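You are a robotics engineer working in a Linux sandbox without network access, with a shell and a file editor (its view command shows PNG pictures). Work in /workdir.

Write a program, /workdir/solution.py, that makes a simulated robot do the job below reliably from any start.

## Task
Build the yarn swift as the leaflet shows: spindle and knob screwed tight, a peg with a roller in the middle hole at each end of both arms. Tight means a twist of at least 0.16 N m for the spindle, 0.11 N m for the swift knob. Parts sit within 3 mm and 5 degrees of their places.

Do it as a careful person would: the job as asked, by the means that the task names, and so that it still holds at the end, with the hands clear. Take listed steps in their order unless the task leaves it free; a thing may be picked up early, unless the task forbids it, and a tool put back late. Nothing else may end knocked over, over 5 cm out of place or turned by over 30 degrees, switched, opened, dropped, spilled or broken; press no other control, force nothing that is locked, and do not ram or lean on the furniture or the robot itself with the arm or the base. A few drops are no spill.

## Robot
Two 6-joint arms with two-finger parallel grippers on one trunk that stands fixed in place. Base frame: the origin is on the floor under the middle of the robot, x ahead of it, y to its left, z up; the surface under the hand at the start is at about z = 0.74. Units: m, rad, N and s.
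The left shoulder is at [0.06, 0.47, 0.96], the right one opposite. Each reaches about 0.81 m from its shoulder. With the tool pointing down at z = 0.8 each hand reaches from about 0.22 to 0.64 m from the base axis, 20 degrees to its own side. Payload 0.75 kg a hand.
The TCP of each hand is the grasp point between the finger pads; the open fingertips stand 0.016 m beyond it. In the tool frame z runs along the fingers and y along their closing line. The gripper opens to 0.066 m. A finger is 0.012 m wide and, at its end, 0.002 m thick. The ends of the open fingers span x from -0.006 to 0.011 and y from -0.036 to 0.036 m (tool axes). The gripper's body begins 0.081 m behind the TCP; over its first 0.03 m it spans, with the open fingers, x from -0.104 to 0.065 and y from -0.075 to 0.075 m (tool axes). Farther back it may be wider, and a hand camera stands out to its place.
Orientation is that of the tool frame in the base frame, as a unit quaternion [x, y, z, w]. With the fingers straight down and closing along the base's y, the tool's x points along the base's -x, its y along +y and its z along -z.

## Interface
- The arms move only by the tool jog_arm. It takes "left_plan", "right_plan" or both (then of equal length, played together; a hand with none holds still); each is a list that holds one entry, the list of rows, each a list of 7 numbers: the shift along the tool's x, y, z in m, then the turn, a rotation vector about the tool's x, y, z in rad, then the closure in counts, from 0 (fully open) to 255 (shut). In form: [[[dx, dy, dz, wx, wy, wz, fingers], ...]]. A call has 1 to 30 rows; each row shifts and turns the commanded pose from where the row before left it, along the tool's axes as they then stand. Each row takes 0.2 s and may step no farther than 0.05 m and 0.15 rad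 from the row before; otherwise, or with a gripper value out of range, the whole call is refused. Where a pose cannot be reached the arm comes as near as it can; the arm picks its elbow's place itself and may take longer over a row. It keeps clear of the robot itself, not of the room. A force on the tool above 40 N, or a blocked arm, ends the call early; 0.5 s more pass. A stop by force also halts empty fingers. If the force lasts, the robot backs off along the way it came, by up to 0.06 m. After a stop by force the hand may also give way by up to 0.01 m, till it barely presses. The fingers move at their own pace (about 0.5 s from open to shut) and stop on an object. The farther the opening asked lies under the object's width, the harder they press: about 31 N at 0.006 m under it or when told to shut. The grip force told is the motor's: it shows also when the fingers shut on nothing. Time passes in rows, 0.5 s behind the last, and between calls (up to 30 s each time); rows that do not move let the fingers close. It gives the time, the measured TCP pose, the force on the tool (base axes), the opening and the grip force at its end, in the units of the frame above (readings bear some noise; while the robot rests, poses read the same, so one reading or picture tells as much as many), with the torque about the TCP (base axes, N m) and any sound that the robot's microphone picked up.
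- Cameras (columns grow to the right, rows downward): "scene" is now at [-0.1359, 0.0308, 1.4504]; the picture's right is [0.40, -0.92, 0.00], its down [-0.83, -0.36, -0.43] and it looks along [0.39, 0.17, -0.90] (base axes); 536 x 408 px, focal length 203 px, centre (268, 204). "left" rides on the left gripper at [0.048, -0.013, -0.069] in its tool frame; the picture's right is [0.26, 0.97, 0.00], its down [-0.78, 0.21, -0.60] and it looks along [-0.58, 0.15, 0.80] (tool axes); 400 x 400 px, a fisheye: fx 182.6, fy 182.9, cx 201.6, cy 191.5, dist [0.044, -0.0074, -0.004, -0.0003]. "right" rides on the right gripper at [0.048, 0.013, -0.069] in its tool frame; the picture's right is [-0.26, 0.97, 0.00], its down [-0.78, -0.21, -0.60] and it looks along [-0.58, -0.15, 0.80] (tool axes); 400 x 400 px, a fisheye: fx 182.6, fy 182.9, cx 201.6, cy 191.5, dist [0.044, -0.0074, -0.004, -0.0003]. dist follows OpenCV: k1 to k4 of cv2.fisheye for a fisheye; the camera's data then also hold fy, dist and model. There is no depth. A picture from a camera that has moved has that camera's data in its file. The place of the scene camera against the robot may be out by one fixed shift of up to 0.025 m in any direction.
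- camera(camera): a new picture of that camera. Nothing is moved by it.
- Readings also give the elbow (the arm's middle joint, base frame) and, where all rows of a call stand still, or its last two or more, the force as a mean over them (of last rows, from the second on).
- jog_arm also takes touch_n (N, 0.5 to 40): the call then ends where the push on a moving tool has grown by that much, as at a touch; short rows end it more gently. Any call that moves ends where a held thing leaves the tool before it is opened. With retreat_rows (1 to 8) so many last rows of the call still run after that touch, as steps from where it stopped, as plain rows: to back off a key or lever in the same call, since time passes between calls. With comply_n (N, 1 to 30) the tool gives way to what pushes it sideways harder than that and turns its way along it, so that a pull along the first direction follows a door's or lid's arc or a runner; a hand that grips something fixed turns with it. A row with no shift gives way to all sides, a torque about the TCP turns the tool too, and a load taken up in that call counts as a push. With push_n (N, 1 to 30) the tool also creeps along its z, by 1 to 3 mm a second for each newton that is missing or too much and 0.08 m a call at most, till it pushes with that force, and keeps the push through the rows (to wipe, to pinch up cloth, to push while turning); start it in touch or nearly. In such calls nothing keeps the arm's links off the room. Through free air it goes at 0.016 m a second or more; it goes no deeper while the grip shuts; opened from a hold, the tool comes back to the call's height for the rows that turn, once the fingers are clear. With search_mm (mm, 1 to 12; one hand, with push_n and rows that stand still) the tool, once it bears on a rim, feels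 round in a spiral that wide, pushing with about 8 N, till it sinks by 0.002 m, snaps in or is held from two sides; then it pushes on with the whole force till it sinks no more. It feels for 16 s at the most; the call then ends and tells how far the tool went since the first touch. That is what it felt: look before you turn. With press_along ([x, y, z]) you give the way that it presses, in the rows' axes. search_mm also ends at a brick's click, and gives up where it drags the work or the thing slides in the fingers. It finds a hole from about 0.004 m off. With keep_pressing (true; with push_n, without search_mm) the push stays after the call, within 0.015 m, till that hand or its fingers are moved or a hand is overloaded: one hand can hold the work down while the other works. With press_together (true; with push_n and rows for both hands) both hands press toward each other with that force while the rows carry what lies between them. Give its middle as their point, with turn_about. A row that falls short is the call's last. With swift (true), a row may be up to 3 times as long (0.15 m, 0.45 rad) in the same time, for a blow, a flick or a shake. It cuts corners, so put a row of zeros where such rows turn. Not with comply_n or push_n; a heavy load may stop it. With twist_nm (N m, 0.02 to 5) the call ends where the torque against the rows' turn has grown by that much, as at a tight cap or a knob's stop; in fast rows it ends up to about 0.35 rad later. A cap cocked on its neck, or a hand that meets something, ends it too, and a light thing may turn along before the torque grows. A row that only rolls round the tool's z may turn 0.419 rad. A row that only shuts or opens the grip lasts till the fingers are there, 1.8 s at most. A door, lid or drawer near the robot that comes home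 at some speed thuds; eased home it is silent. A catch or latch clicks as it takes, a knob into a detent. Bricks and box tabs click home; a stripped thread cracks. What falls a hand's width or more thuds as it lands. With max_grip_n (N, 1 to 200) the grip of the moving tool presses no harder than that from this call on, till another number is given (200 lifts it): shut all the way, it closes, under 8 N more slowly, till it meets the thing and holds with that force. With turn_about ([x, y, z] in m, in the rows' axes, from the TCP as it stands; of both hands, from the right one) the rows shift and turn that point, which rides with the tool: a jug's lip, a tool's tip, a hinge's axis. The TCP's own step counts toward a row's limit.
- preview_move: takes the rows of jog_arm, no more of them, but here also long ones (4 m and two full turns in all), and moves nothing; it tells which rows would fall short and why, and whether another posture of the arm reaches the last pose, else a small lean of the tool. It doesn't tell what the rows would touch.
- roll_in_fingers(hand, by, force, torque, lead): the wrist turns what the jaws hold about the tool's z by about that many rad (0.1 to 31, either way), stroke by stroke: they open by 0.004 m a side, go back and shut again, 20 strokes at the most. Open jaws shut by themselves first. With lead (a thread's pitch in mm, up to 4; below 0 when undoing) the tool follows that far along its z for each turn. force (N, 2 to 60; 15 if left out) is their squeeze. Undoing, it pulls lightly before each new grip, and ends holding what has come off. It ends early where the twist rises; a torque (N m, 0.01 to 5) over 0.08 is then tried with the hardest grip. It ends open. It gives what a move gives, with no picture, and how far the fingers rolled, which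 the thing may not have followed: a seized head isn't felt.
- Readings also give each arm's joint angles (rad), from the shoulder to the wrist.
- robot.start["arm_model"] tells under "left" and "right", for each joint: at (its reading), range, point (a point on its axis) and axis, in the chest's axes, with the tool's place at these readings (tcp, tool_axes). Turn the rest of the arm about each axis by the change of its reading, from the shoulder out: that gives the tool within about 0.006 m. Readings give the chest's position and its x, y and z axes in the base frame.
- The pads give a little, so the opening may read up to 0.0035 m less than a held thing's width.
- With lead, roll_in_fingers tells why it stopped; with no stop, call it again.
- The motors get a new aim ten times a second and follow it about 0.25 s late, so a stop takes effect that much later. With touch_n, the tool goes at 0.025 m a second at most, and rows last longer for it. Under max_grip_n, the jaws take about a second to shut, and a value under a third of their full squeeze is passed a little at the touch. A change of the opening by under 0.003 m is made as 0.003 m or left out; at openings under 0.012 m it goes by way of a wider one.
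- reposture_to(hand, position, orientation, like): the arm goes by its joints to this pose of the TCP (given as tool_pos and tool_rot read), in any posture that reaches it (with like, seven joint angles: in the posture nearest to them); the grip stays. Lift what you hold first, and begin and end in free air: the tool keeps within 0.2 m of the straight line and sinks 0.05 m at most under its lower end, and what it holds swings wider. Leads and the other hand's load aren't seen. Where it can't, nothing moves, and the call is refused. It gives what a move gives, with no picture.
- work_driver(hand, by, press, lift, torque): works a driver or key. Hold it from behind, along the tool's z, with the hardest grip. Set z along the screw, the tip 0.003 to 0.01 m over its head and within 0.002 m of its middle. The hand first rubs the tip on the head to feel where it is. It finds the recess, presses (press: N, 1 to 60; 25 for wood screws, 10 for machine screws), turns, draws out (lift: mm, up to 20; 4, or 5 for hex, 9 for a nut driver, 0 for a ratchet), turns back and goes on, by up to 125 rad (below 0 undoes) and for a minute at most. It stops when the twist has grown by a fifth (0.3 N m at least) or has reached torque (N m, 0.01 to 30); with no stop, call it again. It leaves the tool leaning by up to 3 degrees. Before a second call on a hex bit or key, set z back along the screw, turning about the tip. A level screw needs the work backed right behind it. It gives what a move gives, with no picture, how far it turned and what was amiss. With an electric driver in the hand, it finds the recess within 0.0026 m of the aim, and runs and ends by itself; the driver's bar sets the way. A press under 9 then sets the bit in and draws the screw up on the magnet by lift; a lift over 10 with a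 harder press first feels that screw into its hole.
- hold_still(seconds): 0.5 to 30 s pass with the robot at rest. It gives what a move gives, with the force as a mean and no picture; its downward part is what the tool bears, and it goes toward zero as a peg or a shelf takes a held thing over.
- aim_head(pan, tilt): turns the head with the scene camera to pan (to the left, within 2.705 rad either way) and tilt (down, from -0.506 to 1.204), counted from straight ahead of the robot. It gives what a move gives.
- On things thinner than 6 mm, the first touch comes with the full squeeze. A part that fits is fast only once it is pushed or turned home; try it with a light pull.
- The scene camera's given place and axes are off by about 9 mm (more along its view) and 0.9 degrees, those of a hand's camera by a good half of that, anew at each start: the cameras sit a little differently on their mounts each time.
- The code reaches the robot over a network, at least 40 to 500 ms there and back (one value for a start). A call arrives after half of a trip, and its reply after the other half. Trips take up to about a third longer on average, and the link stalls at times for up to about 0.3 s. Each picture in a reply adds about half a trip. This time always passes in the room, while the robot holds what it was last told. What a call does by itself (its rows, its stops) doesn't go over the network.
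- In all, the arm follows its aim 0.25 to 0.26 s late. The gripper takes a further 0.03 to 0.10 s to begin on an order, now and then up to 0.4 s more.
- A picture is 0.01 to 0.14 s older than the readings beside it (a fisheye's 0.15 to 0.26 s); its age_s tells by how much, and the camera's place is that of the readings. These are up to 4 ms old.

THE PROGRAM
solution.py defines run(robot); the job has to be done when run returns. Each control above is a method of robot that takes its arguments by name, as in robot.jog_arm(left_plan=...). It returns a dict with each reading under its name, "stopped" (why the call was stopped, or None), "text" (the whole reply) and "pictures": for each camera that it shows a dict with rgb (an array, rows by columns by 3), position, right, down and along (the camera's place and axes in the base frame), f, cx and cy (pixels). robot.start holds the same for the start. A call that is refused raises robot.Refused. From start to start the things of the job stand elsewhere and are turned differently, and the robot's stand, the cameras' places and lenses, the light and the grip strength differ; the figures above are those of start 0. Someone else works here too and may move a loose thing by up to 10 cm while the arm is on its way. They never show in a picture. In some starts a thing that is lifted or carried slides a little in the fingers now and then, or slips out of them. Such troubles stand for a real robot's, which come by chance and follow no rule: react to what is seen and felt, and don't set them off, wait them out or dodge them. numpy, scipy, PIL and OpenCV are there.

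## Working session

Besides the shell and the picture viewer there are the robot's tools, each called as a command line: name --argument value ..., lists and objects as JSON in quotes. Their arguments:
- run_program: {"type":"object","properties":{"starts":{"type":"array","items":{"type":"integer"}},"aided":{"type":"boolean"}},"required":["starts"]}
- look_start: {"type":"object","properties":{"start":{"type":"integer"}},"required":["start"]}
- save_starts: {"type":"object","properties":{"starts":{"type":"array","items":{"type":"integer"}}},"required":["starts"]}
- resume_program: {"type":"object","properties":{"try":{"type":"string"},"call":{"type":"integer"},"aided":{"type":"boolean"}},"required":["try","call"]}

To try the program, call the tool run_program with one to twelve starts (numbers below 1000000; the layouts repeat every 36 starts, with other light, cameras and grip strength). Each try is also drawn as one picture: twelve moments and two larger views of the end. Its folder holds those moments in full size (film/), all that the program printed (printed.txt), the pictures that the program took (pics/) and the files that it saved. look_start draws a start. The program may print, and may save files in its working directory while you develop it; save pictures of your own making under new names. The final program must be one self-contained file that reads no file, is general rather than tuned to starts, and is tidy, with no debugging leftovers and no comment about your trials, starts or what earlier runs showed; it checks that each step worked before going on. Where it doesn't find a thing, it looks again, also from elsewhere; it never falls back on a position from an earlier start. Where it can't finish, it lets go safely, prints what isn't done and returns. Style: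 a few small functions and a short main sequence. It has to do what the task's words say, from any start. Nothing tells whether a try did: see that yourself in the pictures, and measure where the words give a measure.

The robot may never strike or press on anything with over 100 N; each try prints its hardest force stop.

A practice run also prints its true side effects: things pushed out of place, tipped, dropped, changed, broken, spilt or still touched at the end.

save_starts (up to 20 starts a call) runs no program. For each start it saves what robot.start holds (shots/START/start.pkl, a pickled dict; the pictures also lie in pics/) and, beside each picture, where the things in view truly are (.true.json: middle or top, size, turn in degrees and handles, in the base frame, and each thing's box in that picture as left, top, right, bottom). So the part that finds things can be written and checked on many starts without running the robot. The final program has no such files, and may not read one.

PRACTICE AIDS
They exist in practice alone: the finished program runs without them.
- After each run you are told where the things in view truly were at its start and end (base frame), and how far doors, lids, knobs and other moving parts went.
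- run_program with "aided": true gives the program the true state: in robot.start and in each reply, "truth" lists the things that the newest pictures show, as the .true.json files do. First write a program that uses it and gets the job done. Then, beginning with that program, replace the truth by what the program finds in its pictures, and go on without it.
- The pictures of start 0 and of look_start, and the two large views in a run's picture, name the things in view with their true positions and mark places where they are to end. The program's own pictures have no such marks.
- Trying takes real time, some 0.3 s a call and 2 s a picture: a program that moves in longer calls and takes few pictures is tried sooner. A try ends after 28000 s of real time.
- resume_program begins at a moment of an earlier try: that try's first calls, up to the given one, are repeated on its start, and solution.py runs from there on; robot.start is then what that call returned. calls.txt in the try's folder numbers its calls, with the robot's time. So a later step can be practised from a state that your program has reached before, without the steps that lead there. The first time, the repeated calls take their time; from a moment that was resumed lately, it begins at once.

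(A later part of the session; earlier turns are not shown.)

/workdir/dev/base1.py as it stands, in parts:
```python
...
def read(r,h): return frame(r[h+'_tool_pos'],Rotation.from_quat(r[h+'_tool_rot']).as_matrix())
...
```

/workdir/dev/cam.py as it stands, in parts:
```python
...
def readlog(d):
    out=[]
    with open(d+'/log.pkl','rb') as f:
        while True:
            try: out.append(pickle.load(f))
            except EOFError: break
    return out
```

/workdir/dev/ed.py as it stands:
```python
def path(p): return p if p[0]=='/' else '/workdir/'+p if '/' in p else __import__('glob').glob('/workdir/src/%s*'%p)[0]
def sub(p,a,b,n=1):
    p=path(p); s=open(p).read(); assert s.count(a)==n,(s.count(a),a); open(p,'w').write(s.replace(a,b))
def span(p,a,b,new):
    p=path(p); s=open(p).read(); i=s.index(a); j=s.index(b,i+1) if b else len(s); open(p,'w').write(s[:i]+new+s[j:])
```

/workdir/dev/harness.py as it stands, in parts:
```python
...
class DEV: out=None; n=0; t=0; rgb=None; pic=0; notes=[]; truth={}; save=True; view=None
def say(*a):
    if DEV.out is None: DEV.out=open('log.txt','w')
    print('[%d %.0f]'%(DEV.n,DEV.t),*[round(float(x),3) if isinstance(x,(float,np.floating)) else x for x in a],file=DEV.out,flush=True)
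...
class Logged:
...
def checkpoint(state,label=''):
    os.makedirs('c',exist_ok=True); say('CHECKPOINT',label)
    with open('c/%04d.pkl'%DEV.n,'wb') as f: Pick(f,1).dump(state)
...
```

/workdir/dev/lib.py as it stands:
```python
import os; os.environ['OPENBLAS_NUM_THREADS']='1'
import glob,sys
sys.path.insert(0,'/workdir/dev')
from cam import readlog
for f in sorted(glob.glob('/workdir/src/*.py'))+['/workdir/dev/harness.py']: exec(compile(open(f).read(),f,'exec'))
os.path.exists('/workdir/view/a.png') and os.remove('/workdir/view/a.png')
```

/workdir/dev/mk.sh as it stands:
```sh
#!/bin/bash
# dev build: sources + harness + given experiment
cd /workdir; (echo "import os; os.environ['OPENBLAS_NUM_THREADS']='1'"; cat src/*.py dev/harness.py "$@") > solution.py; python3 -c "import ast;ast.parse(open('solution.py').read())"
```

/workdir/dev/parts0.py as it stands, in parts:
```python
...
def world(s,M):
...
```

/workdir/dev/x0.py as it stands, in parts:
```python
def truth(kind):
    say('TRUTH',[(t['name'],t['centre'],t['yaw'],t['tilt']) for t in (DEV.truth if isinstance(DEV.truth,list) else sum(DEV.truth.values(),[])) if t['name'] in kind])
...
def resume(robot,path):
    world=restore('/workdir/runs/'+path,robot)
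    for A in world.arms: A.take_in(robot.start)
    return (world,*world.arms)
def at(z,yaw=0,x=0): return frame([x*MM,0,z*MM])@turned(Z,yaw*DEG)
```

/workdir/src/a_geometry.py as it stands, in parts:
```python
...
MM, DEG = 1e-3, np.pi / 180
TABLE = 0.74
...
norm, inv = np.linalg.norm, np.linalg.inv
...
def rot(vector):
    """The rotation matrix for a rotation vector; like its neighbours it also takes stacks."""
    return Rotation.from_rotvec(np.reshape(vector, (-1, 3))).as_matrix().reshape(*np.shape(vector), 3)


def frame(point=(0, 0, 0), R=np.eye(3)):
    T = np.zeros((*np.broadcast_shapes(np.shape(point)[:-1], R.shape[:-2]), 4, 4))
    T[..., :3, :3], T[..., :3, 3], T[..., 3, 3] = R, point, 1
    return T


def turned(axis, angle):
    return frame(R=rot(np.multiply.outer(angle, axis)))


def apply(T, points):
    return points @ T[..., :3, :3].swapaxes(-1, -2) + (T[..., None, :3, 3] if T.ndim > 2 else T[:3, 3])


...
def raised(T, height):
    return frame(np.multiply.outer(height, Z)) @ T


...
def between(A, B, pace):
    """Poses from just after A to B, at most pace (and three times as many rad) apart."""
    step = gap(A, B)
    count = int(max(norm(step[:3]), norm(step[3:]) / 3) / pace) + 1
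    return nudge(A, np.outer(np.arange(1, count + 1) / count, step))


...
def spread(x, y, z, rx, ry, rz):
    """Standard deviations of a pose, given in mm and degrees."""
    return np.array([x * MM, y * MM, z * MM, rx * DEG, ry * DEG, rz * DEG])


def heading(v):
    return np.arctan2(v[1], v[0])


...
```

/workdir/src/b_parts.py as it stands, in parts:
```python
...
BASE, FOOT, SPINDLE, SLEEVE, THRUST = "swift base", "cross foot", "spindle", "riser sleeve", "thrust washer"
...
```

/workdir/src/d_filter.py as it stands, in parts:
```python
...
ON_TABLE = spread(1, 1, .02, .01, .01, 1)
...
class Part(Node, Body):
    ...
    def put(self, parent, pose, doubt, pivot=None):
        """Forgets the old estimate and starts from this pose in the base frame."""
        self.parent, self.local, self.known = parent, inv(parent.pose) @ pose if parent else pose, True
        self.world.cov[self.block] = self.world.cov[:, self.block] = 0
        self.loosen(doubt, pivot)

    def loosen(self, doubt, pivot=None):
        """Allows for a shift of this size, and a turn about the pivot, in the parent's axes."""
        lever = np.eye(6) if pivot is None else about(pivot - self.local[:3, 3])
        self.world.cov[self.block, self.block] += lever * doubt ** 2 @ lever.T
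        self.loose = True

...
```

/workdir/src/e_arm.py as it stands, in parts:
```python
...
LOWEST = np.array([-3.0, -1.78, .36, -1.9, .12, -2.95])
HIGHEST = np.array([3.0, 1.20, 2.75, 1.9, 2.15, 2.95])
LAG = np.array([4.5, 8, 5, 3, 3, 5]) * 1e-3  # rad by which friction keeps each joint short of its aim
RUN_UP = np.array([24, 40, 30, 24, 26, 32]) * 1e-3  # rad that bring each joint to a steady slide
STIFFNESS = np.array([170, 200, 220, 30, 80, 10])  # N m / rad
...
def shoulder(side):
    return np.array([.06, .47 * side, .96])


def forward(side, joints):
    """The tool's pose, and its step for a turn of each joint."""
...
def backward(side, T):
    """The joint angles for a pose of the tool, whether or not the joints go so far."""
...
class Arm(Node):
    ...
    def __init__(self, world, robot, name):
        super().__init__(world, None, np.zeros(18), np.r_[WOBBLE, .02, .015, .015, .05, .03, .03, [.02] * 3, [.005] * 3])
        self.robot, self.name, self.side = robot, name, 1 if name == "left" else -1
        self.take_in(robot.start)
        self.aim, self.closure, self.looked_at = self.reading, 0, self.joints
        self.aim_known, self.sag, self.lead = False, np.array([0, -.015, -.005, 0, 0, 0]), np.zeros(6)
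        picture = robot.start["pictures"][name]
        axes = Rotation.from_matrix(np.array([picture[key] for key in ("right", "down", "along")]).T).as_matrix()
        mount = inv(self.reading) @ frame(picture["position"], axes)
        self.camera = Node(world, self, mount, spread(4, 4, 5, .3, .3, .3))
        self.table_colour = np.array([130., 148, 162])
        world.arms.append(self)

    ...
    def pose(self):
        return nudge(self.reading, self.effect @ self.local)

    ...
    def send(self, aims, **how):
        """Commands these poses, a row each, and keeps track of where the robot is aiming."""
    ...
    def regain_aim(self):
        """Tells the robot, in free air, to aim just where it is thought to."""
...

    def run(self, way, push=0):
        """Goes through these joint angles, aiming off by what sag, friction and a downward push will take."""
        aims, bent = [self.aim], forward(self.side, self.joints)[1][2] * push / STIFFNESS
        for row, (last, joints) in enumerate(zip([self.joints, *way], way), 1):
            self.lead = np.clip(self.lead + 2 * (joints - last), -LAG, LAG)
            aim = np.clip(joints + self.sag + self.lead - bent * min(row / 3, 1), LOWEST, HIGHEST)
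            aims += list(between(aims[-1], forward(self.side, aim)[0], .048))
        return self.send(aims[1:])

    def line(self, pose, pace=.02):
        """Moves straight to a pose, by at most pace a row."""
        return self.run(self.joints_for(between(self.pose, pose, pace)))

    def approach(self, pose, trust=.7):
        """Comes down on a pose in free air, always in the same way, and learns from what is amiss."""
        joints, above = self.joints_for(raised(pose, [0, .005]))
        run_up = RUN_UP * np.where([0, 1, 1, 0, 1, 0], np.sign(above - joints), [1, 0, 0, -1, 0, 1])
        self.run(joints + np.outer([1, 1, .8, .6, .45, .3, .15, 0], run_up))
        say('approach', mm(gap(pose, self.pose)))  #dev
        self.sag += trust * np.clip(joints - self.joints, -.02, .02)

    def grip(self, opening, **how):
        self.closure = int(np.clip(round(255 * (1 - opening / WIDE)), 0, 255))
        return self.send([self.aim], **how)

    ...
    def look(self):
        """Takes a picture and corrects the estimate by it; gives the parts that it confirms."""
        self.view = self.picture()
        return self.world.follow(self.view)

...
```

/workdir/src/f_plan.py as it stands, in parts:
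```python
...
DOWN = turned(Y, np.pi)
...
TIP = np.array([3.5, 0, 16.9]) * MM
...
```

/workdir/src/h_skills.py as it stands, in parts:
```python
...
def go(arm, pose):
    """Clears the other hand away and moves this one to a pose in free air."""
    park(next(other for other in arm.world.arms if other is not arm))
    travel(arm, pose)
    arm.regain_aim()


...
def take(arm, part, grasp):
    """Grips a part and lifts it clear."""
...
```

resume_program --try "015_start7" --call 111 --aided true

```text
start 7: the program ran to its end; ended at 375 s after 63 calls; force stops 0; side effects: none; picture: runs/016_start7/film.png
truly, at the start (base frame, m): swift base middle [0.579, 0.231, 0.75], turned -177.0 degrees; cross foot middle [0.561, 0.431, 0.75], turned -166.0 degrees; riser sleeve middle [0.294, -0.087, 0.75], turned 81.0 degrees; thrust washer middle [0.396, -0.009, 0.744], turned 87.0 degrees; pale arm middle [0.601, 0.584, 0.75], turned -5.0 degrees; red arm middle [0.543, 0.684, 0.75], turned -5.0 degrees; top washer middle [0.462, 0.03, 0.744], turned -128.0 degrees; wooden peg middle [0.549, -0.075, 0.786], turned -109.0 degrees; yarn roller middle [0.536, 0.133, 0.765], turned -127.0 degrees; wooden peg middle [0.533, -0.117, 0.786], turned -109.0 degrees; yarn roller middle [0.571, 0.05, 0.765], turned -63.0 degrees; wooden peg middle [0.518, -0.16, 0.786], turned -109.0 degrees; yarn roller middle [0.433, -0.096, 0.765], turned -88.0 degrees; wooden peg middle [0.503, -0.202, 0.786], turned -109.0 degrees; yarn roller middle [0.355, -0.106, 0.765], turned -64.0 degrees; spindle middle [0.564, -0.033, 0.796], turned -109.0 degrees
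truly, at the end (base frame, m): swift base middle [0.378, 0.231, 0.75], turned -45.0 degrees; cross foot middle [0.378, 0.231, 0.75], turned 46.0 degrees; riser sleeve middle [0.294, -0.087, 0.75], turned 81.0 degrees; thrust washer middle [0.396, -0.009, 0.744], turned 87.0 degrees; pale arm middle [0.601, 0.584, 0.75], turned -5.0 degrees; red arm middle [0.543, 0.684, 0.75], turned -5.0 degrees; top washer middle [0.462, 0.03, 0.744], turned -128.0 degrees; wooden peg middle [0.546, -0.072, 0.786], turned -108.0 degrees; yarn roller middle [0.536, 0.133, 0.765], turned -127.0 degrees; wooden peg middle [0.533, -0.114, 0.786], turned -108.0 degrees; yarn roller middle [0.571, 0.05, 0.765], turned -63.0 degrees; wooden peg middle [0.519, -0.157, 0.786], turned -108.0 degrees; yarn roller middle [0.433, -0.096, 0.765], turned -88.0 degrees; wooden peg middle [0.505, -0.2, 0.786], turned -108.0 degrees; yarn roller middle [0.355, -0.106, 0.765], turned -64.0 degrees; spindle middle [0.378, 0.231, 0.794], turned -76.0 degrees
```

```bash
cd /workdir; W=320 dev/lg 16 7 'SEEN\|} None $'
```

```text
[111 189] [ 0.6  0.5  1.8 -0.   0.8  1. ]
[114 195] S [-0. -0.  8.  0. -0. -0.] [ 4.4 -1.9 -0.6 -0.1 -0.2 -0.4]
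[115 198] grip q5 2.559 lag 0.002 T [-9. -4.  2.] F [ 1.2 -1.9 -1.3] w 27.5 9.6 z 784.451
[115 198] TRUTH [('swift base', [0.387, 0.224, 0.75], -20.0, 0), ('spindle', [0.387, 0.224, 0.799], -65.0, 0)]
[117 208] stroke q5 -2.619 lag -0.006 T [12.  6.  6.] F [ 3.2 -1.6  3. ] w 27.3 9.8 z 783.261
[117 208] TRUTH [('swift base', [0.386, 0.222, 0.75], -44.0, 0), ('spindle', [0.386, 0.223, 0.798], -1.0, 0)]
[121 219] S [-0.  -0.   7.1  0.  -0.  -0. ] [ 4.  -1.6  0.3 -0.1 -0.  -0.5]
[122 222] grip q5 2.565 lag 0.004 T [-1. -5.  3.] F [ 1.1 -2.2  0.4] w 27.5 10.1 z 784.349
[122 222] TRUTH [('swift base', [0.388, 0.223, 0.75], -44.0, 0), ('spindle', [0.388, 0.223, 0.798], -1.0, 0)]
[124 231] stroke q5 -2.602 lag -0.022 T [-6.  1.  9.] F [ 1.3 -1.5  1. ] w 27.5 9.6 z 783.307
[124 231] TRUTH [('swift base', [0.387, 0.223, 0.75], -46.0, 0), ('spindle', [0.387, 0.223, 0.797], 63.0, 0)]
[128 242] S [-0.   0.   5.9  0.  -0.  -0. ] [ 3.4 -1.3  0.6  0.  -0.1 -0.2]
[129 246] grip q5 2.563 lag 0.006 T [-7. -5.  5.] F [ 1.4 -2.3 -0.5] w 27.5 9.7 z 783.922
[129 246] TRUTH [('swift base', [0.388, 0.223, 0.75], -46.0, 0), ('spindle', [0.388, 0.223, 0.797], 63.0, 0)]
[131 255] stroke q5 -2.615 lag -0.008 T [3. 0. 7.] F [ 2.8 -2.1  1. ] w 27.5 9.6 z 782.374
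[131 255] TRUTH [('swift base', [0.389, 0.222, 0.75], -52.0, 0), ('spindle', [0.389, 0.222, 0.796], 126.0, 0)]
[135 266] S [-0.   0.   5.1  0.  -0.  -0. ] [ 2.3 -1.8 -0.  -0.3 -0.1 -0.8]
[136 269] grip q5 2.562 lag 0.008 T [12.  0.  1.] F [ 2.3 -1.7  0.1] w 27.3 9.5 z 782.126
[136 269] TRUTH [('swift base', [0.389, 0.223, 0.75], -52.0, 0), ('spindle', [0.39, 0.223, 0.796], 125.0, 0)]
[138 282] stroke q5 -2.613 lag -0.012 T [-10.  -5.   2.] F [ 1.3 -1.7  0.7] w 27.3 10.3 z 781.145
[138 282] TRUTH [('swift base', [0.392, 0.222, 0.75], -63.0, 0), ('spindle', [0.392, 0.222, 0.795], -172.0, 0)]
[142 294] S [ 0.   0.   4.6  0.  -0.  -0. ] [ 2.5 -1.5 -0.5 -0.2 -0.2 -0.5]
[143 296] grip q5 2.561 lag 0.008 T [6. 1. 1.] F [ 2.  -1.9 -0.4] w 27.3 9.3 z 781.241
[143 296] TRUTH [('swift base', [0.393, 0.222, 0.75], -62.0, 0), ('spindle', [0.393, 0.222, 0.795], -172.0, 0)]
[145 306] stroke q5 -2.607 lag -0.017 T [ -8. -10.   9.] F [ 1.5 -0.3 -0.5] w 27.3 10.5 z 780.29
[145 306] TRUTH [('swift base', [0.396, 0.223, 0.75], -87.0, 0), ('spindle', [0.396, 0.223, 0.794], -107.0, 0)]
[149 317] S [ 0.  0.  3.  0. -0. -0.] [ 2.1 -1.9  0.7 -0.2 -0.1 -0.5]
[150 320] grip q5 2.562 lag 0.007 T [ 7. -6.  1.] F [ 1.7 -0.1 -0.5] w 27.3 9.5 z 781.195
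[150 320] TRUTH [('swift base', [0.396, 0.223, 0.75], -87.0, 0), ('spindle', [0.396, 0.223, 0.794], -107.0, 0)]
[152 329] stroke q5 -2.616 lag -0.007 T [ 7.  0. 10.] F [2.5 0.1 2.4] w 27.5 10.9 z 777.459
[152 329] TRUTH [('swift base', [0.403, 0.224, 0.75], 98.0, 0), ('spindle', [0.403, 0.224, 0.794], 67.0, 0)]
[156 340] S [ 0.1  0.   3.   0.  -0.  -0. ] [-0.5 -3.1 -1.5 -0.2  0.1 -1. ]
[157 343] grip q5 2.564 lag 0.006 T [ 4.  9. -3.] F [ 3.2 -1.5  0.4] w 27.5 10.3 z 778.786
[157 343] TRUTH [('swift base', [0.402, 0.224, 0.75], 98.0, 0), ('spindle', [0.402, 0.224, 0.794], 67.0, 0)]
[159 355] CALL jog_arm {'twist_nm': 0.12} stopped in row 9 (left hand): the held thing left the tool; the commanded pose is now the measured one 
[160 356] stroke q5 -2.592 lag 0.0 T [-2.  6. -5.] F [ 1.5 -0.3  0.4] w 0.0 3.6 z 777.991
[160 356] TRUTH [('swift base', [0.387, 0.227, 0.75], -43.0, 0), ('spindle', [0.386, 0.226, 0.794], -74.0, 0)]
[160 356] CHECKPOINT seated
[161 357] hard q5 -2.592 lag -0.0 T [0. 7. 0.] F [ 0.8 -0.3  0.8] w 0.0 3.5 z 777.99
[161 357] TRUTH [('swift base', [0.387, 0.227, 0.75], -43.0, 0), ('spindle', [0.386, 0.226, 0.794], -74.0, 0)]
[162 359] 0.02 q5 -2.6 lag -0.01 T [ 4. 14.  8.] F [ 6.1 -4.1  0. ] w 0.0 3.6 z 777.474
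[162 359] TRUTH [('swift base', [0.383, 0.228, 0.75], -43.0, 0), ('spindle', [0.382, 0.228, 0.794], -74.0, 0)]
[163 360] 0.04 q5 -2.614 lag -0.017 T [ 1.  1. 11.] F [ 3.8 -2.   0. ] w 0.0 3.1 z 777.332
[163 360] TRUTH [('swift base', [0.382, 0.229, 0.75], -43.0, 0), ('spindle', [0.382, 0.229, 0.794], -74.0, 0)]
[164 361] 0.06 q5 -2.639 lag -0.012 T [2. 4. 6.] F [ 2.3 -0.8  0.4] w 0.0 2.4 z 777.211
[164 361] TRUTH [('swift base', [0.381, 0.23, 0.75], -43.0, 0), ('spindle', [0.38, 0.23, 0.794], -74.0, 0)]
[165 363] 0.08 q5 -2.657 lag -0.013 T [4. 6. 5.] F [ 3.7 -1.8  0.8] w 0.0 1.2 z 777.204
[165 363] TRUTH [('swift base', [0.38, 0.23, 0.75], -44.0, 0), ('spindle', [0.38, 0.23, 0.794], -74.0, 0)]
[166 364] 0.1 q5 -2.686 lag -0.005 T [-3.  3.  0.] F [ 0.9 -0.4 -0.4] w 0.0 1.4 z 777.303
[166 364] TRUTH [('swift base', [0.379, 0.23, 0.75], -44.0, 0), ('spindle', [0.379, 0.23, 0.794], -74.0, 0)]
[167 365] 0.13 q5 -2.719 lag -0.003 T [ 7.  5. -1.] F [ 3.4 -3.1  2.1] w 0.0 0.5 z 777.183
[167 365] TRUTH [('swift base', [0.379, 0.23, 0.75], -44.0, 0), ('spindle', [0.379, 0.23, 0.794], -74.0, 0)]
[168 367] 0.16 q5 -2.746 lag -0.005 T [3. 4. 3.] F [ 3.5 -2.3  0.9] w 0.0 1.0 z 777.206
[168 367] TRUTH [('swift base', [0.379, 0.23, 0.75], -44.0, 0), ('spindle', [0.379, 0.23, 0.794], -74.0, 0)]
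[169 368] 0.2 q5 -2.782 lag -0.009 T [11. 10. -1.] F [ 3.1 -2.9 -1.4] w 0.0 0.4 z 777.301
[169 368] TRUTH [('swift base', [0.379, 0.231, 0.75], -44.0, 0), ('spindle', [0.379, 0.231, 0.794], -75.0, 0)]
[170 370] 0.25 q5 -2.83 lag -0.012 T [ 6. -7.  6.] F [ 4.6 -2.8  1.4] w 0.0 0.5 z 777.193
[170 370] TRUTH [('swift base', [0.379, 0.231, 0.75], -44.0, 0), ('spindle', [0.379, 0.231, 0.794], -75.0, 0)]
[171 371] 0.3 q5 -2.884 lag -0.008 T [9. 8. 6.] F [ 2.7 -2.5  0. ] w 0.0 0.8 z 777.286
[171 371] TRUTH [('swift base', [0.378, 0.232, 0.75], -44.0, 1), ('spindle', [0.379, 0.232, 0.794], -75.0, 1)]
[174 374] TRUTH [('swift base', [0.378, 0.231, 0.75], -45.0, 0), ('spindle', [0.378, 0.231, 0.794], -76.0, 0)]
```

```bash
cd /workdir; cat > dev/jfit.py <<'E'
exec(open('/workdir/dev/lib.py').read())
from scipy.optimize import least_squares
np.set_printoptions(precision=2)
def calls(chain):
    L=[]
    for d,n in chain:
        l=readlog('/workdir/runs/'+d); L=(L+l[1:] if L else l)[:n+1]
    aim={}; seq={'left':[],'right':[]}; tl={'left':0,'right':0}
    for k,(n,kw,r) in enumerate(L):
        if n=='reposture_to': h=kw['hand']; aim[h]=frame(kw['position'],Rotation.from_quat(kw['orientation']).as_matrix()); tl[h]=r['t']
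        if n=='roll_in_fingers': aim.pop(kw['hand'],0)
        if n=='jog_arm':
            h='left' if 'left_plan' in kw else 'right'; sd=1 if h=='left' else -1
            if r['stopped'] or 'push_n' in kw: aim.pop(h,0)
            if h not in aim: continue
            A=[aim[h]]
            for row in kw[h+'_plan'][0]: A.append(A[-1]@frame(row[:3],rot(row[3:6])))
            aim[h]=A[-1]; T=frame(r[h+'_tool_pos'],Rotation.from_quat(r[h+'_tool_rot']).as_matrix()); q=backward(sd,T); J=forward(sd,q)[1]
            seq[h].append(dict(k=k,A=backward(sd,np.array(A))*1000,q=q*1000,J=J,dt=r['t']-tl[h],F=np.r_[r[h+'_contact_force'],r[h+'_ft_torque']],held=r[h+'_finger_force']>5,T=T)); tl[h]=r['t']
    return seq
if __name__=='__main__':
    S=calls([('014_start7',92),('015_start7',111),('016_start7',158)])['left']
    for c in S:
        d=c['A'][-1]-c['A'][max(0,len(c['A'])-4)]
        print(c['k'],'H' if c['held'] else ' ',len(c['A'])-1,'d',d[[0,1,2,4]].round().astype(int),'e',(c['q']-c['A'][-1])[[0,1,2,4]].round().astype(int),'lever',-c['J'][2,[1,2,4]],'tau',(c['J'].T@c['F'])[[0,1,2,4]].round(1))
E
python3 dev/jfit.py
```

```text
4   18 d [-160  -33   73  -43] e [ 2 25 -3  8] lever [ 0.35  0.29 -0.  ] tau [ 0.1 -0.5 -1.5 -0.7]
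13   1 d [0 0 0 0] e [ 3 24 -1  5] lever [ 0.35  0.29 -0.  ] tau [-0.2  0.2 -0.6 -0.5]
15   1 d [0 0 0 0] e [ 2 23  1  2] lever [0.35 0.29 0.  ] tau [-0.4 -0.  -1.  -0.7]
17   1 d [0 0 0 0] e [ 2 23  1  1] lever [0.35 0.29 0.  ] tau [-0.  -0.2 -1.3 -0.7]
19   1 d [0 0 0 0] e [ 2 20  4 -2] lever [0.35 0.29 0.  ] tau [ 0.2 -0.2 -1.3 -0.8]
21   30 d [ 66  62 -58  -6] e [-6  8 18  4] lever [0.5  0.29 0.  ] tau [0.2 0.5 1.6 1.1]
22   10 d [ 44  41 -40  -4] e [-2  8 17  0] lever [0.54 0.29 0.01] tau [0.1 0.3 1.5 1.2]
23   1 d [0 0 0 0] e [-2 11 15  0] lever [0.54 0.29 0.01] tau [0.3 0.6 1.8 1.2]
25   8 d [-11  18  13 -12] e [ 3  6  7 -6] lever [0.54 0.28 0.01] tau [-0.  -0.7 -0.4 -0. ]
26   8 d [-11  18  14 -12] e [ 4  4 10 -9] lever [0.55 0.28 0.01] tau [ 0.1 -0.9 -0.5  0. ]
28   6 d [ -1  28  -9 -19] e [ 6  7 17  3] lever [0.54 0.27 0.01] tau [-0.3  0.4  1.5  1.1]
29   1 d [ 0 -5  3  0] e [ 5 15 10  5] lever [0.54 0.27 0.01] tau [0.5 0.1 0.9 0.7]
30   1 d [  0 -11   7   0] e [ 5 27  3  4] lever [0.54 0.27 0.01] tau [ 0.4  0.3 -0.3 -0.4]
31   1 d [0 0 0 0] e [ 5 26 10 -7] lever [0.54 0.27 0.01] tau [ 0.5 -0.1 -1.3 -1.1]
32 H 1 d [0 0 0 0] e [ 4 25 13 -9] lever [0.54 0.27 0.01] tau [ 0.3 -1.  -1.8 -1.1]
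33 H 8 d [  0 -22 -11  26] e [ 3 38 16 -5] lever [0.54 0.27 0.  ] tau [ 0.2  1.4  0.1 -0.6]
35 H 27 d [-32  47 -92  43] e [ 7  5 20 -4] lever [0.44 0.24 0.01] tau [0.1 0.6 1.4 0.6]
37 H 8 d [-11  18  14 -12] e [ 8  7  2 -3] lever [0.44 0.23 0.01] tau [ 0.3 -0.3 -0.4 -0.2]
39 H 4 d [ -3  13   6 -20] e [ 6  7  5 -1] lever [0.44 0.22 0.01] tau [-0.4 -0.1  0.2  0.1]
40 H 2 d [  4  10  -6 -10] e [ 2  3 10  6] lever [0.44 0.22 0.01] tau [ 0.3 -0.1  1.4  1. ]
41 H 3 d [4 2 0 3] e [-3  2  9  5] lever [0.44 0.22 0.01] tau [-0.6 -1.9  0.   0.7]
42 H 1 d [-3 -5 -2  7] e [-1  7 11 -3] lever [0.44 0.22 0.01] tau [-0.3 -2.1 -0.2  0.4]
43   1 d [0 0 0 0] e [ 0  8 12  5] lever [0.44 0.22 0.01] tau [-0.2  0.2  1.2  0.6]
44   5 d [  0 -53  -6  59] e [-2 29 13 -5] lever [0.44 0.24 0.01] tau [-0.   0.4 -0.6 -0.5]
46   12 d [-120   74 -165  124] e [-2  5 26 -6] lever [ 0.53  0.26 -0.03] tau [0.6 0.4 1.6 1.3]
47   1 d [0 0 0 0] e [-1  7 21 -1] lever [ 0.53  0.26 -0.03] tau [0.4 0.7 1.7 1.2]
49   8 d [-11  18  13 -12] e [ 5  8 11 -2] lever [ 0.53  0.25 -0.03] tau [ 0.3 -0.4  0.6  0.7]
50   9 d [-11  18  14 -12] e [5 9 3 3] lever [ 0.54  0.26 -0.03] tau [ 0.3 -0.3 -0.1  0.1]
52   6 d [  1  23   5 -26] e [ 3  7  8 -2] lever [ 0.53  0.25 -0.03] tau [-0.3 -0.3  0.2  0.3]
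53 H 1 d [0 0 0 0] e [2 9 4 0] lever [ 0.54  0.25 -0.03] tau [ 0.5 -2.3 -1.4 -0.1]
54 H 8 d [  0 -21 -10  26] e [ 4 39 12 -5] lever [ 0.53  0.26 -0.03] tau [-0.4  0.6 -0.9 -1.2]
56 H 26 d [ 49  24 -27  11] e [-4  7 17 -3] lever [ 0.42  0.22 -0.01] tau [-0.1  0.5  1.5  0.8]
58 H 8 d [-11  18  14 -12] e [  7   3   9 -11] lever [ 0.42  0.22 -0.01] tau [-0.1 -0.1 -0.2 -0.1]
60 H 8 d [-11  18  13 -12] e [ 5  7  1 -3] lever [ 0.42  0.21 -0.01] tau [-0.1 -0.3 -0.4 -0.2]
62 H 4 d [  4  12   7 -21] e [ 1 10 -4 11] lever [ 0.42  0.21 -0.02] tau [-0.1 -0.4 -0.4 -0.1]
63 H 4 d [  3  11   7 -28] e [-2  8 -1  6] lever [ 0.42  0.2  -0.02] tau [ 0.3 -0.1 -0.   0. ]
64 H 3 d [  3  17   0 -17] e [-5  7 -2  5] lever [ 0.42  0.2  -0.01] tau [ 0.1 -1.1 -0.4  0.1]
65 H 3 d [0 2 5 1] e [-2  4 -4  0] lever [ 0.42  0.2  -0.01] tau [ 0.1 -3.7 -2.  -0.1]
66 H 1 d [  1 -10  -9   7] e [-3 13  6 -5] lever [ 0.42  0.2  -0.01] tau [-0.3 -0.7 -0.4 -0.1]
67   1 d [0 0 0 0] e [-1 13  7 -2] lever [ 0.42  0.2  -0.02] tau [-0.2 -0.2  0.3  0.2]
68   5 d [  0 -52 -14  57] e [-5 32 13  0] lever [ 0.42  0.21 -0.02] tau [0.1 1.1 0.7 0. ]
70   21 d [  2  89 -89 -80] e [-3  4 13 -4] lever [0.7  0.41 0.12] tau [ 0.1 -0.4 -0.3 -0.1]
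71   1 d [0 0 0 0] e [-4 14 13  7] lever [0.7  0.41 0.11] tau [0.2 0.7 1.7 1.3]
73   8 d [-11  18  14 -12] e [ 7  7 13  0] lever [0.7  0.41 0.11] tau [ 0.5 -1.1 -0.6 -0.2]
74   9 d [-11  18  14 -12] e [ 6 12  6  2] lever [0.7  0.41 0.12] tau [0.5 0.1 0.7 0.6]
76   9 d [  0  27  -7 -25] e [ 5  6 16 -3] lever [0.7  0.41 0.12] tau [ 0.6 -1.  -0.4  0. ]
77   1 d [ 3  0 -4  6] e [ 2  8 22 -7] lever [0.7  0.41 0.12] tau [-0.3  0.2  1.   0.8]
78 H 1 d [0 0 0 0] e [ 2 11 15  1] lever [0.7  0.41 0.12] tau [-0.  -0.3  1.1  1.1]
79 H 8 d [  0 -21  -8  23] e [ 3 49 19  1] lever [0.7  0.4  0.11] tau [-0.   3.   1.8  0.5]
81 H 17 d [-35 -59 109  -5] e [10 35 -1  0] lever [ 0.39  0.24 -0.03] tau [ 0.5  0.9 -0.6 -0.7]
83 H 8 d [-11  18  14 -12] e [ 6  6  4 -5] lever [ 0.39  0.23 -0.03] tau [ 0.2 -0.2 -0.2 -0.1]
85 H 8 d [-11  18  14 -12] e [ 4  9  1 -8] lever [ 0.39  0.22 -0.04] tau [ 0.3 -0.4 -0.5 -0.1]
87 H 8 d [-11  18  13 -12] e [ 4  6  0 -4] lever [ 0.39  0.22 -0.03] tau [ 0.  -0.1 -0.3 -0.1]
89 H 3 d [ -5  23  -6 -16] e [5 7 7 0] lever [ 0.38  0.21 -0.04] tau [ 0.1 -0.1  0.4  0.2]
90 H 3 d [ 0 19 -6 -8] e [ 4  8 11  3] lever [ 0.38  0.21 -0.04] tau [-0.1  0.1  1.   0.4]
91 H 3 d [ 2 -3  2 -1] e [ 2 11  7 -2] lever [ 0.39  0.21 -0.04] tau [-0.1 -0.   0.   0. ]
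93 H 1 d [-2  9 -2 -2] e [ 4  7 10 -5] lever [ 0.39  0.21 -0.04] tau [-0.2 -0.4  1.1  0.5]
94 H 1 d [-1  6  3 -2] e [ 5  1  6 -2] lever [ 0.39  0.21 -0.04] tau [ 0.7 -1.3  0.2  0. ]
95 H 1 d [-1  6  3 -2] e [ 7 -2  3  2] lever [ 0.39  0.21 -0.04] tau [ 0.5 -2.8  0.4  0.7]
96 H 1 d [ 0  6  3 -2] e [ 7 -7  3  3] lever [ 0.39  0.21 -0.04] tau [ 0.7 -4.5 -0.3  0.9]
97 H 1 d [  3 -14   2   9] e [ 6  7  2 -3] lever [ 0.39  0.21 -0.04] tau [ 0.5 -1.2 -0.2  0.1]
98   1 d [0 0 0 0] e [ 6  7  1 -5] lever [ 0.39  0.21 -0.04] tau [ 0.1 -0.5 -0.4  0. ]
99   5 d [  0 -69 -15  37] e [ 6 27 14  2] lever [ 0.38  0.23 -0.03] tau [-0.1  1.1  0.9  0. ]
101   30 d [-29  11 -30  25] e [ 4  7 19 -4] lever [0.41 0.28 0.02] tau [0.4 0.3 1.4 0.8]
102   4 d [-10  50  40 -85] e [ 6  2  5 -3] lever [0.41 0.27 0.02] tau [ 0.2 -0.6 -0.5 -0.1]
103   1 d [0 0 0 0] e [5 6 6 4] lever [0.41 0.27 0.02] tau [ 0.  -0.3  0.2  0.3]
105   8 d [-11  18  14 -12] e [ 8  6 -2  3] lever [0.41 0.25 0.01] tau [-0.  -0.7 -0.5 -0.1]
106   8 d [-11  18  14 -12] e [ 6  4  5 -6] lever [0.41 0.25 0.02] tau [-0.2 -0.6 -0.7 -0.3]
108   10 d [  3  35  -6 -26] e [-4  7 11 -2] lever [0.41 0.22 0.01] tau [0.1 0.1 0.9 0.5]
109   1 d [ 0 -4 -5  0] e [-1 11 13 -1] lever [0.41 0.22 0.01] tau [-0.1  0.5  1.5  0.8]
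110   1 d [-2 -5  0  0] e [ 2 17 12 -1] lever [0.41 0.22 0.01] tau [0.2 0.6 1.1 0.5]
111   1 d [-3 -5  0  0] e [ 4 22 11  3] lever [0.41 0.22 0.01] tau [0.1 0.5 0.8 0.3]
112   1 d [0 0 0 0] e [ 3 23 10  4] lever [0.41 0.22 0.01] tau [-0.1  0.9  1.1  0.4]
113   20 d [ 2 -2  3 -1] e [ 2 25 -1 -3] lever [0.41 0.22 0.01] tau [-0.3 -0.2 -1.3 -0.7]
115 H 1 d [0 0 0 0] e [ 3 26  0  3] lever [0.41 0.22 0.01] tau [ 0.3  0.1 -0.7 -0.5]
116 H 30 d [ 1 -2  4 -2] e [-4 14  5 -2] lever [0.41 0.22 0.01] tau [ 0.1 -0.3  0.   0.1]
117 H 9 d [-2 -2  3 -1] e [-1 20 -4 -4] lever [0.41 0.22 0.01] tau [-0.3 -1.7 -2.  -0.6]
118   1 d [0 0 0 0] e [-2 20 -3 -2] lever [0.41 0.22 0.01] tau [-0.1  0.1 -0.5 -0.4]
119   30 d [-1 -2  4 -2] e [ 3 24  1 -2] lever [0.41 0.22 0.01] tau [ 0.3  0.1 -0.5 -0.4]
120   9 d [ 2 -2  3 -1] e [-1 30 -6  4] lever [0.41 0.22 0.01] tau [-0.1  0.3 -0.9 -0.7]
122 H 1 d [0 0 0 0] e [ 1 31 -5  3] lever [0.41 0.22 0.01] tau [ 0.4 -0.6 -1.  -0.5]
123 H 30 d [ 1 -2  4 -2] e [-8 12  4 -3] lever [0.41 0.22 0.01] tau [ 0.1 -0.3 -0.1  0.1]
124 H 9 d [-2 -2  3 -1] e [-2 19 -7 -1] lever [0.41 0.22 0.01] tau [ 0.1 -0.8 -1.  -0.4]
125   1 d [0 0 0 0] e [-2 19 -2 -6] lever [0.41 0.22 0.01] tau [ 0.3 -0.3 -1.2 -0.6]
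126   30 d [-1 -2  4 -2] e [ 2 23 -2  2] lever [0.42 0.22 0.01] tau [ 0.3 -0.1 -0.6 -0.3]
127   9 d [ 2 -2  3 -1] e [ 0 30 -5  3] lever [0.41 0.22 0.01] tau [-0.3  0.1 -0.8 -0.5]
129 H 1 d [0 0 0 0] e [ 1 29 -3 -2] lever [0.41 0.22 0.01] tau [ 0.4 -0.3 -1.  -0.6]
130 H 30 d [ 1 -2  4 -2] e [-9 16 -3  2] lever [0.41 0.22 0.01] tau [-0.2 -1.4 -0.8  0. ]
131 H 9 d [-2 -2  3 -1] e [ -3  21 -12   0] lever [0.41 0.22 0.01] tau [-0.1 -1.  -1.6 -0.7]
132   1 d [0 0 0 0] e [-2 20 -3 -4] lever [0.41 0.22 0.01] tau [-0.2 -0.4 -1.2 -0.6]
133   30 d [-1 -2  4 -2] e [ 1 24 -4 -1] lever [0.42 0.22 0.01] tau [ 0.2 -0.1 -0.4 -0.3]
134   9 d [ 2 -2  3 -1] e [-1 30 -5 -1] lever [0.41 0.22 0.01] tau [ 0.1  0.3 -0.5 -0.4]
136 H 1 d [0 0 0 0] e [-1 32 -6  4] lever [0.41 0.22 0.01] tau [-0.  -0.5 -1.1 -0.5]
137 H 30 d [ 1 -2  4 -2] e [-9 16  0 -1] lever [0.42 0.22 0.01] tau [-0.4  0.5  0.5  0.1]
138 H 9 d [-2 -2  3 -1] e [ -3  22 -11   0] lever [0.42 0.22 0.01] tau [ 0.2 -0.8 -1.1 -0.5]
139   1 d [0 0 0 0] e [ -3  22 -12   3] lever [0.42 0.22 0.01] tau [ 0.1 -0.1 -1.  -0.6]
140   30 d [-1 -2  4 -2] e [ 1 26 -7  5] lever [0.42 0.22 0.01] tau [-0.4  0.  -0.8 -0.5]
141   9 d [ 2 -2  3 -1] e [-2 33 -9  0] lever [0.42 0.22 0.01] tau [ 0.1  0.3 -0.9 -0.6]
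143 H 1 d [0 0 0 0] e [-4 33 -9  6] lever [0.42 0.22 0.01] tau [ 0.1 -0.3 -1.  -0.5]
144 H 30 d [ 1 -2  4 -2] e [-9 17 -2  4] lever [0.42 0.22 0.01] tau [-0.2  0.   0.2  0. ]
145 H 9 d [-2 -2  3 -2] e [ -6  22 -10   2] lever [0.42 0.22 0.01] tau [-0.4 -0.2 -0.6 -0.4]
146   1 d [0 0 0 0] e [-6 22 -9  1] lever [0.42 0.22 0.01] tau [ 0.2  0.1 -0.4 -0.3]
147   30 d [-1 -2  4 -2] e [-1 25 -6  3] lever [0.42 0.22 0.01] tau [ 0.   0.1 -0.6 -0.3]
148   9 d [ 2 -2  3 -1] e [-5 32 -9  3] lever [0.42 0.22 0.01] tau [ 0.3  0.3 -0.3 -0.3]
150 H 1 d [0 0 0 0] e [-5 31 -6  4] lever [0.42 0.22 0.01] tau [-0.4 -0.1 -0.5 -0.3]
151 H 30 d [ 1 -2  4 -2] e [-10  19  -5   3] lever [0.42 0.22 0.01] tau [ 0.   0.1  0.1 -0.1]
152 H 9 d [-2 -2  3 -2] e [ -8  26 -12   4] lever [0.42 0.22 0.01] tau [-0.8 -1.3 -1.3 -0.4]
153   1 d [0 0 0 0] e [ -7  26 -10   0] lever [0.42 0.22 0.01] tau [-0.3 -1.1 -1.2 -0.4]
154   30 d [-1 -2  4 -2] e [ -1  30 -11   7] lever [0.42 0.22 0.01] tau [ 0.6  0.5 -0.2 -0.3]
155   9 d [ 2 -2  3 -1] e [ -4  36 -13   5] lever [0.42 0.22 0.01] tau [ 0.3  0.1 -1.2 -0.8]
157 H 1 d [0 0 0 0] e [ -7  35 -11   2] lever [0.42 0.22 0.01] tau [-0.3 -0.7 -1.4 -0.6]
158 H 30 d [ 1 -2  4 -2] e [-11  21  -6   1] lever [0.43 0.22 0.01] tau [ 0.1 -0.1 -0.3 -0.1]
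```

```bash
cd /workdir; python3 - <<'E'
import sys; sys.path.insert(0,'/workdir/dev')
from ed import *
sub('e','''LAG = np.array([4.5, 8, 5, 3, 3, 5]) * 1e-3  # rad by which friction keeps each joint short of its aim
''','''LAG = np.array([4.5, 0, 7, 3, 3, 5]) * 1e-3  # rad by which friction keeps each joint short of its aim
LIFT_LAG = np.array([0, .024, 0, 0, 0, 0])  # and so much more for each metre of reach
''')
span('e','    def run(','    def line(','''    def run(self, way, push=0, **how):
        """Goes through these joint angles, aiming off by what sag, friction and a downward push will take."""
        aims, levers = [self.aim], -forward(self.side, way)[1][:, 2]
        for row, (last, joints, lever) in enumerate(zip([self.joints, *way], way, levers), 1):
            bent = lever * push * min(row / 3, 1) / STIFFNESS
            self.lead = np.clip(self.lead + 2 * (joints - last), -LAG - 2 * LIFT_LAG * lever, LAG)
            self.lead[1] *= push <= 0
            aim = np.clip(joints + self.sag + self.lead + bent, LOWEST, HIGHEST)
            aims += list(between(aims[-1], forward(self.side, aim)[0], .048))
        return self.send(aims[1:], **how)

''')
sub('e','np.array([0, -.015, -.005, 0, 0, 0])','np.array([0, -.007, -.011, 0, 0, 0])')
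E
cat > /tmp/x.py <<'E'
def run(robot):
    robot=Logged(robot); world,L,R=resume(robot,'016_start7/c/0160.pkl'); P={p.kind:p for p in world.parts}; S=P[SPINDLE]; B=P[BASE]
    L.sag=np.array([0, -.007, -.011, 0, 0, 0]); L.lead*=0
    L.grip(.06,max_grip_n=200); L.line(raised(L.pose,.1)); L.regain_aim()
    B.put(None,frame([.387,.227,TABLE])@turned(Z,-43*DEG),ON_TABLE*3); S.put(B,B.pose@at(2),spread(.1,.1,.5,.1,.1,0))
    def tool(q5,x=0):
        p=apply(S.pose,.02*Z); T=frame(p)@turned(Z,heading(p-shoulder(1))+np.asarray(q5))@DOWN@frame([-x*MM,0,-TIP[2]]); return T
    def show(l,r): say(l,'q5',L.joints[5],'lag',backward(1,L.aim)[5]-L.joints[5],'T',np.array(r['left_ft_torque'])*100,'F',L.force,'w',L.opening*1000,r['left_finger_force'],'z',L.pose[2,3]*1000,[(t['centre'],t['yaw']) for t in DEV.truth if t['name'] in(SPINDLE,BASE)])
    go(L,raised(tool(0.),.09)); L.look()
    for x in (3,0,-2,-4,-6,-8,6,8,10,12,1.5):
        L.grip(.05)
        for k in(1,.5): L.approach(raised(tool(0.,x),.008),k)
        L.line(tool(0.,x),.003); B.loosen(ON_TABLE*2); L.look(); a=apply(inv(L.pose)@S.pose,.02*Z)*1000
        L.grip(0,max_grip_n=10); B.loosen(ON_TABLE*3); w=L.opening; L.grip(.05); L.look(); say('PAD',x,a,w*1000,apply(inv(L.pose)@S.pose,.02*Z)*1000)
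    checkpoint(world)
    show('hard',L.grip(0,max_grip_n=200)); q=L.joints.copy()
    for d in (0,.02,.04,.06,.08,.1,.12,.14,.16,.18,.2,.23,.26,.3,.35,.4):
        show(d,L.run(np.array([q-[0,0,0,0,0,d]]*4),15))
    L.grip(.05); L.line(raised(L.pose,.09)); L.look(); truth([SPINDLE,BASE])
E
dev/mk.sh dev/x0.py /tmp/x.py
```

```text
(no output)
```

resume_program --try "016_start7" --call 160 --aided true

```text
start 7: the program ran to its end; ended at 547 s after 113 calls; force stops 0; side effects: none; picture: runs/017_start7/film.png
truly, at the start (base frame, m): swift base middle [0.579, 0.231, 0.75], turned -177.0 degrees; cross foot middle [0.561, 0.431, 0.75], turned -166.0 degrees; riser sleeve middle [0.294, -0.087, 0.75], turned 81.0 degrees; thrust washer middle [0.396, -0.009, 0.744], turned 87.0 degrees; pale arm middle [0.601, 0.584, 0.75], turned -5.0 degrees; red arm middle [0.543, 0.684, 0.75], turned -5.0 degrees; top washer middle [0.462, 0.03, 0.744], turned -128.0 degrees; wooden peg middle [0.549, -0.075, 0.786], turned -109.0 degrees; yarn roller middle [0.536, 0.133, 0.765], turned -127.0 degrees; wooden peg middle [0.533, -0.117, 0.786], turned -109.0 degrees; yarn roller middle [0.571, 0.05, 0.765], turned -63.0 degrees; wooden peg middle [0.518, -0.16, 0.786], turned -109.0 degrees; yarn roller middle [0.433, -0.096, 0.765], turned -88.0 degrees; wooden peg middle [0.503, -0.202, 0.786], turned -109.0 degrees; yarn roller middle [0.355, -0.106, 0.765], turned -64.0 degrees; spindle middle [0.564, -0.033, 0.796], turned -109.0 degrees
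truly, at the end (base frame, m): swift base middle [0.388, 0.23, 0.75], turned -45.0 degrees; cross foot middle [0.388, 0.23, 0.75], turned 47.0 degrees; riser sleeve middle [0.294, -0.087, 0.75], turned 81.0 degrees; thrust washer middle [0.396, -0.009, 0.744], turned 87.0 degrees; pale arm middle [0.601, 0.584, 0.75], turned -5.0 degrees; red arm middle [0.543, 0.684, 0.75], turned -5.0 degrees; top washer middle [0.462, 0.03, 0.744], turned -128.0 degrees; wooden peg middle [0.546, -0.072, 0.786], turned -108.0 degrees; yarn roller middle [0.536, 0.133, 0.765], turned -127.0 degrees; wooden peg middle [0.533, -0.114, 0.786], turned -108.0 degrees; yarn roller middle [0.571, 0.05, 0.765], turned -63.0 degrees; wooden peg middle [0.519, -0.157, 0.786], turned -108.0 degrees; yarn roller middle [0.433, -0.096, 0.765], turned -88.0 degrees; wooden peg middle [0.505, -0.2, 0.786], turned -108.0 degrees; yarn roller middle [0.355, -0.106, 0.765], turned -64.0 degrees; spindle middle [0.388, 0.23, 0.794], turned -90.0 degrees
```

```bash
cd /workdir; W=320 dev/lg 17 7 'SEEN\|} None $\|approach'
```

```text
[173 380] PAD 3 [ 3.3  0.6 16.8] 27.3 [ 3.   0.  15.3]
[181 393] PAD 0 [-0.1  0.3 17.2] 27.3 [-0.9 -0.1 15.4]
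[189 406] PAD -2 [-2.4 -1.9 16.7] 27.3 [-4.  -0.1 15.1]
[197 420] PAD -4 [-4.1  0.  16.9] 26.7 [-5.8  0.  15.7]
[205 433] PAD -6 [-6.2  0.2 17.1] 25.5 [-8.3 -0.  15.4]
[213 446] PAD -8 [-7.4 -0.2 17.6] 24.9 [-9.5 -0.3 16.3]
[221 460] PAD 6 [ 5.  -1.7 16.2] 27.3 [ 4.3 -0.  15.9]
[229 473] PAD 8 [ 7.6 -0.4 17. ] 27.3 [ 4.4  0.1 14.8]
[237 486] PAD 10 [ 9.4 -0.7 16.6] 27.3 [ 8.5  0.  15.9]
[245 500] PAD 12 [10.3 -0.3 16.5] 27.3 [10.4 -0.  15.2]
[253 513] PAD 1.5 [ 1.9 -0.2 17.2] 27.3 [-0.6 -0.  15.3]
[253 513] CHECKPOINT 
[254 515] hard q5 -0.029 lag 0.002 T [-10.  -4.   7.] F [0.2 1.2 0.8] w 26.7 32.5 z 778.822 [([0.389, 0.231, 0.75], -43.0), ([0.389, 0.231, 0.794], -74.0)]
[255 517] 0 q5 -0.027 lag -0.001 T [-8. -1. -7.] F [ 1.6 -2.6 20.1] w 26.7 33.4 z 778.033 [([0.389, 0.231, 0.75], -43.0), ([0.389, 0.231, 0.794], -74.0)]
[256 518] 0.02 q5 -0.047 lag -0.0 T [-8. -8.  6.] F [ 1.1 -1.5 17.1] w 26.7 32.9 z 777.844 [([0.389, 0.231, 0.75], -43.0), ([0.389, 0.231, 0.794], -74.0)]
[257 520] 0.04 q5 -0.06 lag -0.007 T [-10.  -5.   1.] F [ 1.3 -2.3 17.4] w 26.7 32.9 z 777.745 [([0.389, 0.231, 0.75], -43.0), ([0.389, 0.231, 0.794], -74.0)]
[258 522] 0.06 q5 -0.081 lag -0.007 T [-8. -5.  9.] F [ 1.6 -2.4 17.2] w 26.7 33.4 z 777.527 [([0.389, 0.231, 0.75], -43.0), ([0.389, 0.231, 0.794], -74.0)]
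[259 523] 0.08 q5 -0.105 lag -0.003 T [-11.   3.   5.] F [ 0.6 -1.9 17.8] w 26.7 32.9 z 777.168 [([0.389, 0.231, 0.75], -43.0), ([0.389, 0.231, 0.794], -75.0)]
[260 525] 0.1 q5 -0.122 lag -0.005 T [-6. -5. 10.] F [ 0.1 -3.  17.8] w 26.7 32.7 z 777.13 [([0.389, 0.231, 0.75], -43.0), ([0.389, 0.231, 0.794], -75.0)]
[261 527] 0.12 q5 -0.136 lag -0.012 T [-27.  17.  18.] F [ 0.5 -1.5 19.1] w 26.7 33.5 z 777.068 [([0.389, 0.231, 0.75], -43.0), ([0.388, 0.231, 0.794], -76.0)]
[262 528] 0.14 q5 -0.161 lag -0.006 T [-9. -8. 15.] F [ 0.4 -2.1 18.2] w 26.7 33.3 z 777.02 [([0.388, 0.231, 0.75], -44.0), ([0.388, 0.231, 0.794], -77.0)]
[263 530] 0.16 q5 -0.175 lag -0.013 T [-29.  20.  23.] F [-0.3 -1.  19.3] w 26.7 33.5 z 777.057 [([0.388, 0.231, 0.75], -44.0), ([0.388, 0.231, 0.794], -78.0)]
[264 532] 0.18 q5 -0.198 lag -0.01 T [-15.  -9.  19.] F [ 1.3 -1.9 17.5] w 26.7 33.0 z 777.051 [([0.388, 0.231, 0.75], -44.0), ([0.388, 0.231, 0.794], -79.0)]
[265 534] 0.2 q5 -0.216 lag -0.011 T [-21.  16.  27.] F [ 2.3 -3.5 18.6] w 26.7 33.1 z 777.07 [([0.388, 0.231, 0.75], -44.0), ([0.388, 0.231, 0.794], -80.0)]
[266 536] 0.23 q5 -0.247 lag -0.01 T [ 3. 18. 29.] F [ 0.6 -1.3 21.8] w 26.7 33.2 z 776.921 [([0.388, 0.231, 0.75], -45.0), ([0.388, 0.231, 0.794], -81.0)]
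[267 537] 0.26 q5 -0.276 lag -0.012 T [-25.  24.  35.] F [ 1.4 -2.5 20.4] w 26.7 32.9 z 777.047 [([0.388, 0.231, 0.75], -45.0), ([0.388, 0.231, 0.794], -83.0)]
[268 539] 0.3 q5 -0.317 lag -0.01 T [-16.   8.  39.] F [ 1.4 -2.6 18.6] w 26.7 33.0 z 777.049 [([0.388, 0.231, 0.75], -45.0), ([0.388, 0.231, 0.794], -85.0)]
[269 540] 0.35 q5 -0.367 lag -0.011 T [-15.   2.  37.] F [ 2.  -2.1 17.6] w 26.7 32.9 z 777.051 [([0.388, 0.231, 0.75], -45.0), ([0.388, 0.231, 0.794], -87.0)]
[270 542] 0.4 q5 -0.418 lag -0.01 T [-17.  19.  28.] F [ 2.1 -2.  17.9] w 26.7 33.1 z 777.074 [([0.388, 0.231, 0.75], -45.0), ([0.388, 0.231, 0.794], -90.0)]
[273 546] TRUTH [('swift base', [0.388, 0.23, 0.75], -45.0, 0), ('spindle', [0.388, 0.23, 0.794], -90.0, 0)]
```

```bash
cd /workdir; cat > /tmp/x.py <<'E'
def run(robot):
    robot=Logged(robot); world,L,R=resume(robot,'017_start7/c/0253.pkl'); P={p.kind:p for p in world.parts}; S=P[SPINDLE]; B=P[BASE]
    def show(l,r):
        y=[t['yaw'] for t in DEV.truth if t['name'] in(SPINDLE,BASE)]; say(l,'lag',round(1000*(backward(1,L.aim)[5]-L.joints[5])),'T',r['left_ft_torque'][2],y,y[1]-y[0])
    L.grip(0,max_grip_n=200); q=L.joints.copy()
    for d in (0,.1,.2,.3,.3,.3,.25,.2,.15,.1,.05,0,-.1,0,.1,.2,.3,.4,.5,.6,.7,.8,1,1.2,1.4,1.6,1.8,2,2.2):
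        show(d,L.run(np.linspace(L.joints*[0,0,0,0,0,1]+q*[1,1,1,1,1,0],q-[0,0,0,0,0,d],5)[1:],15))
    L.grip(.05); L.line(raised(L.pose,.09))
E
dev/mk.sh dev/x0.py /tmp/x.py
```

```text
(no output)
```

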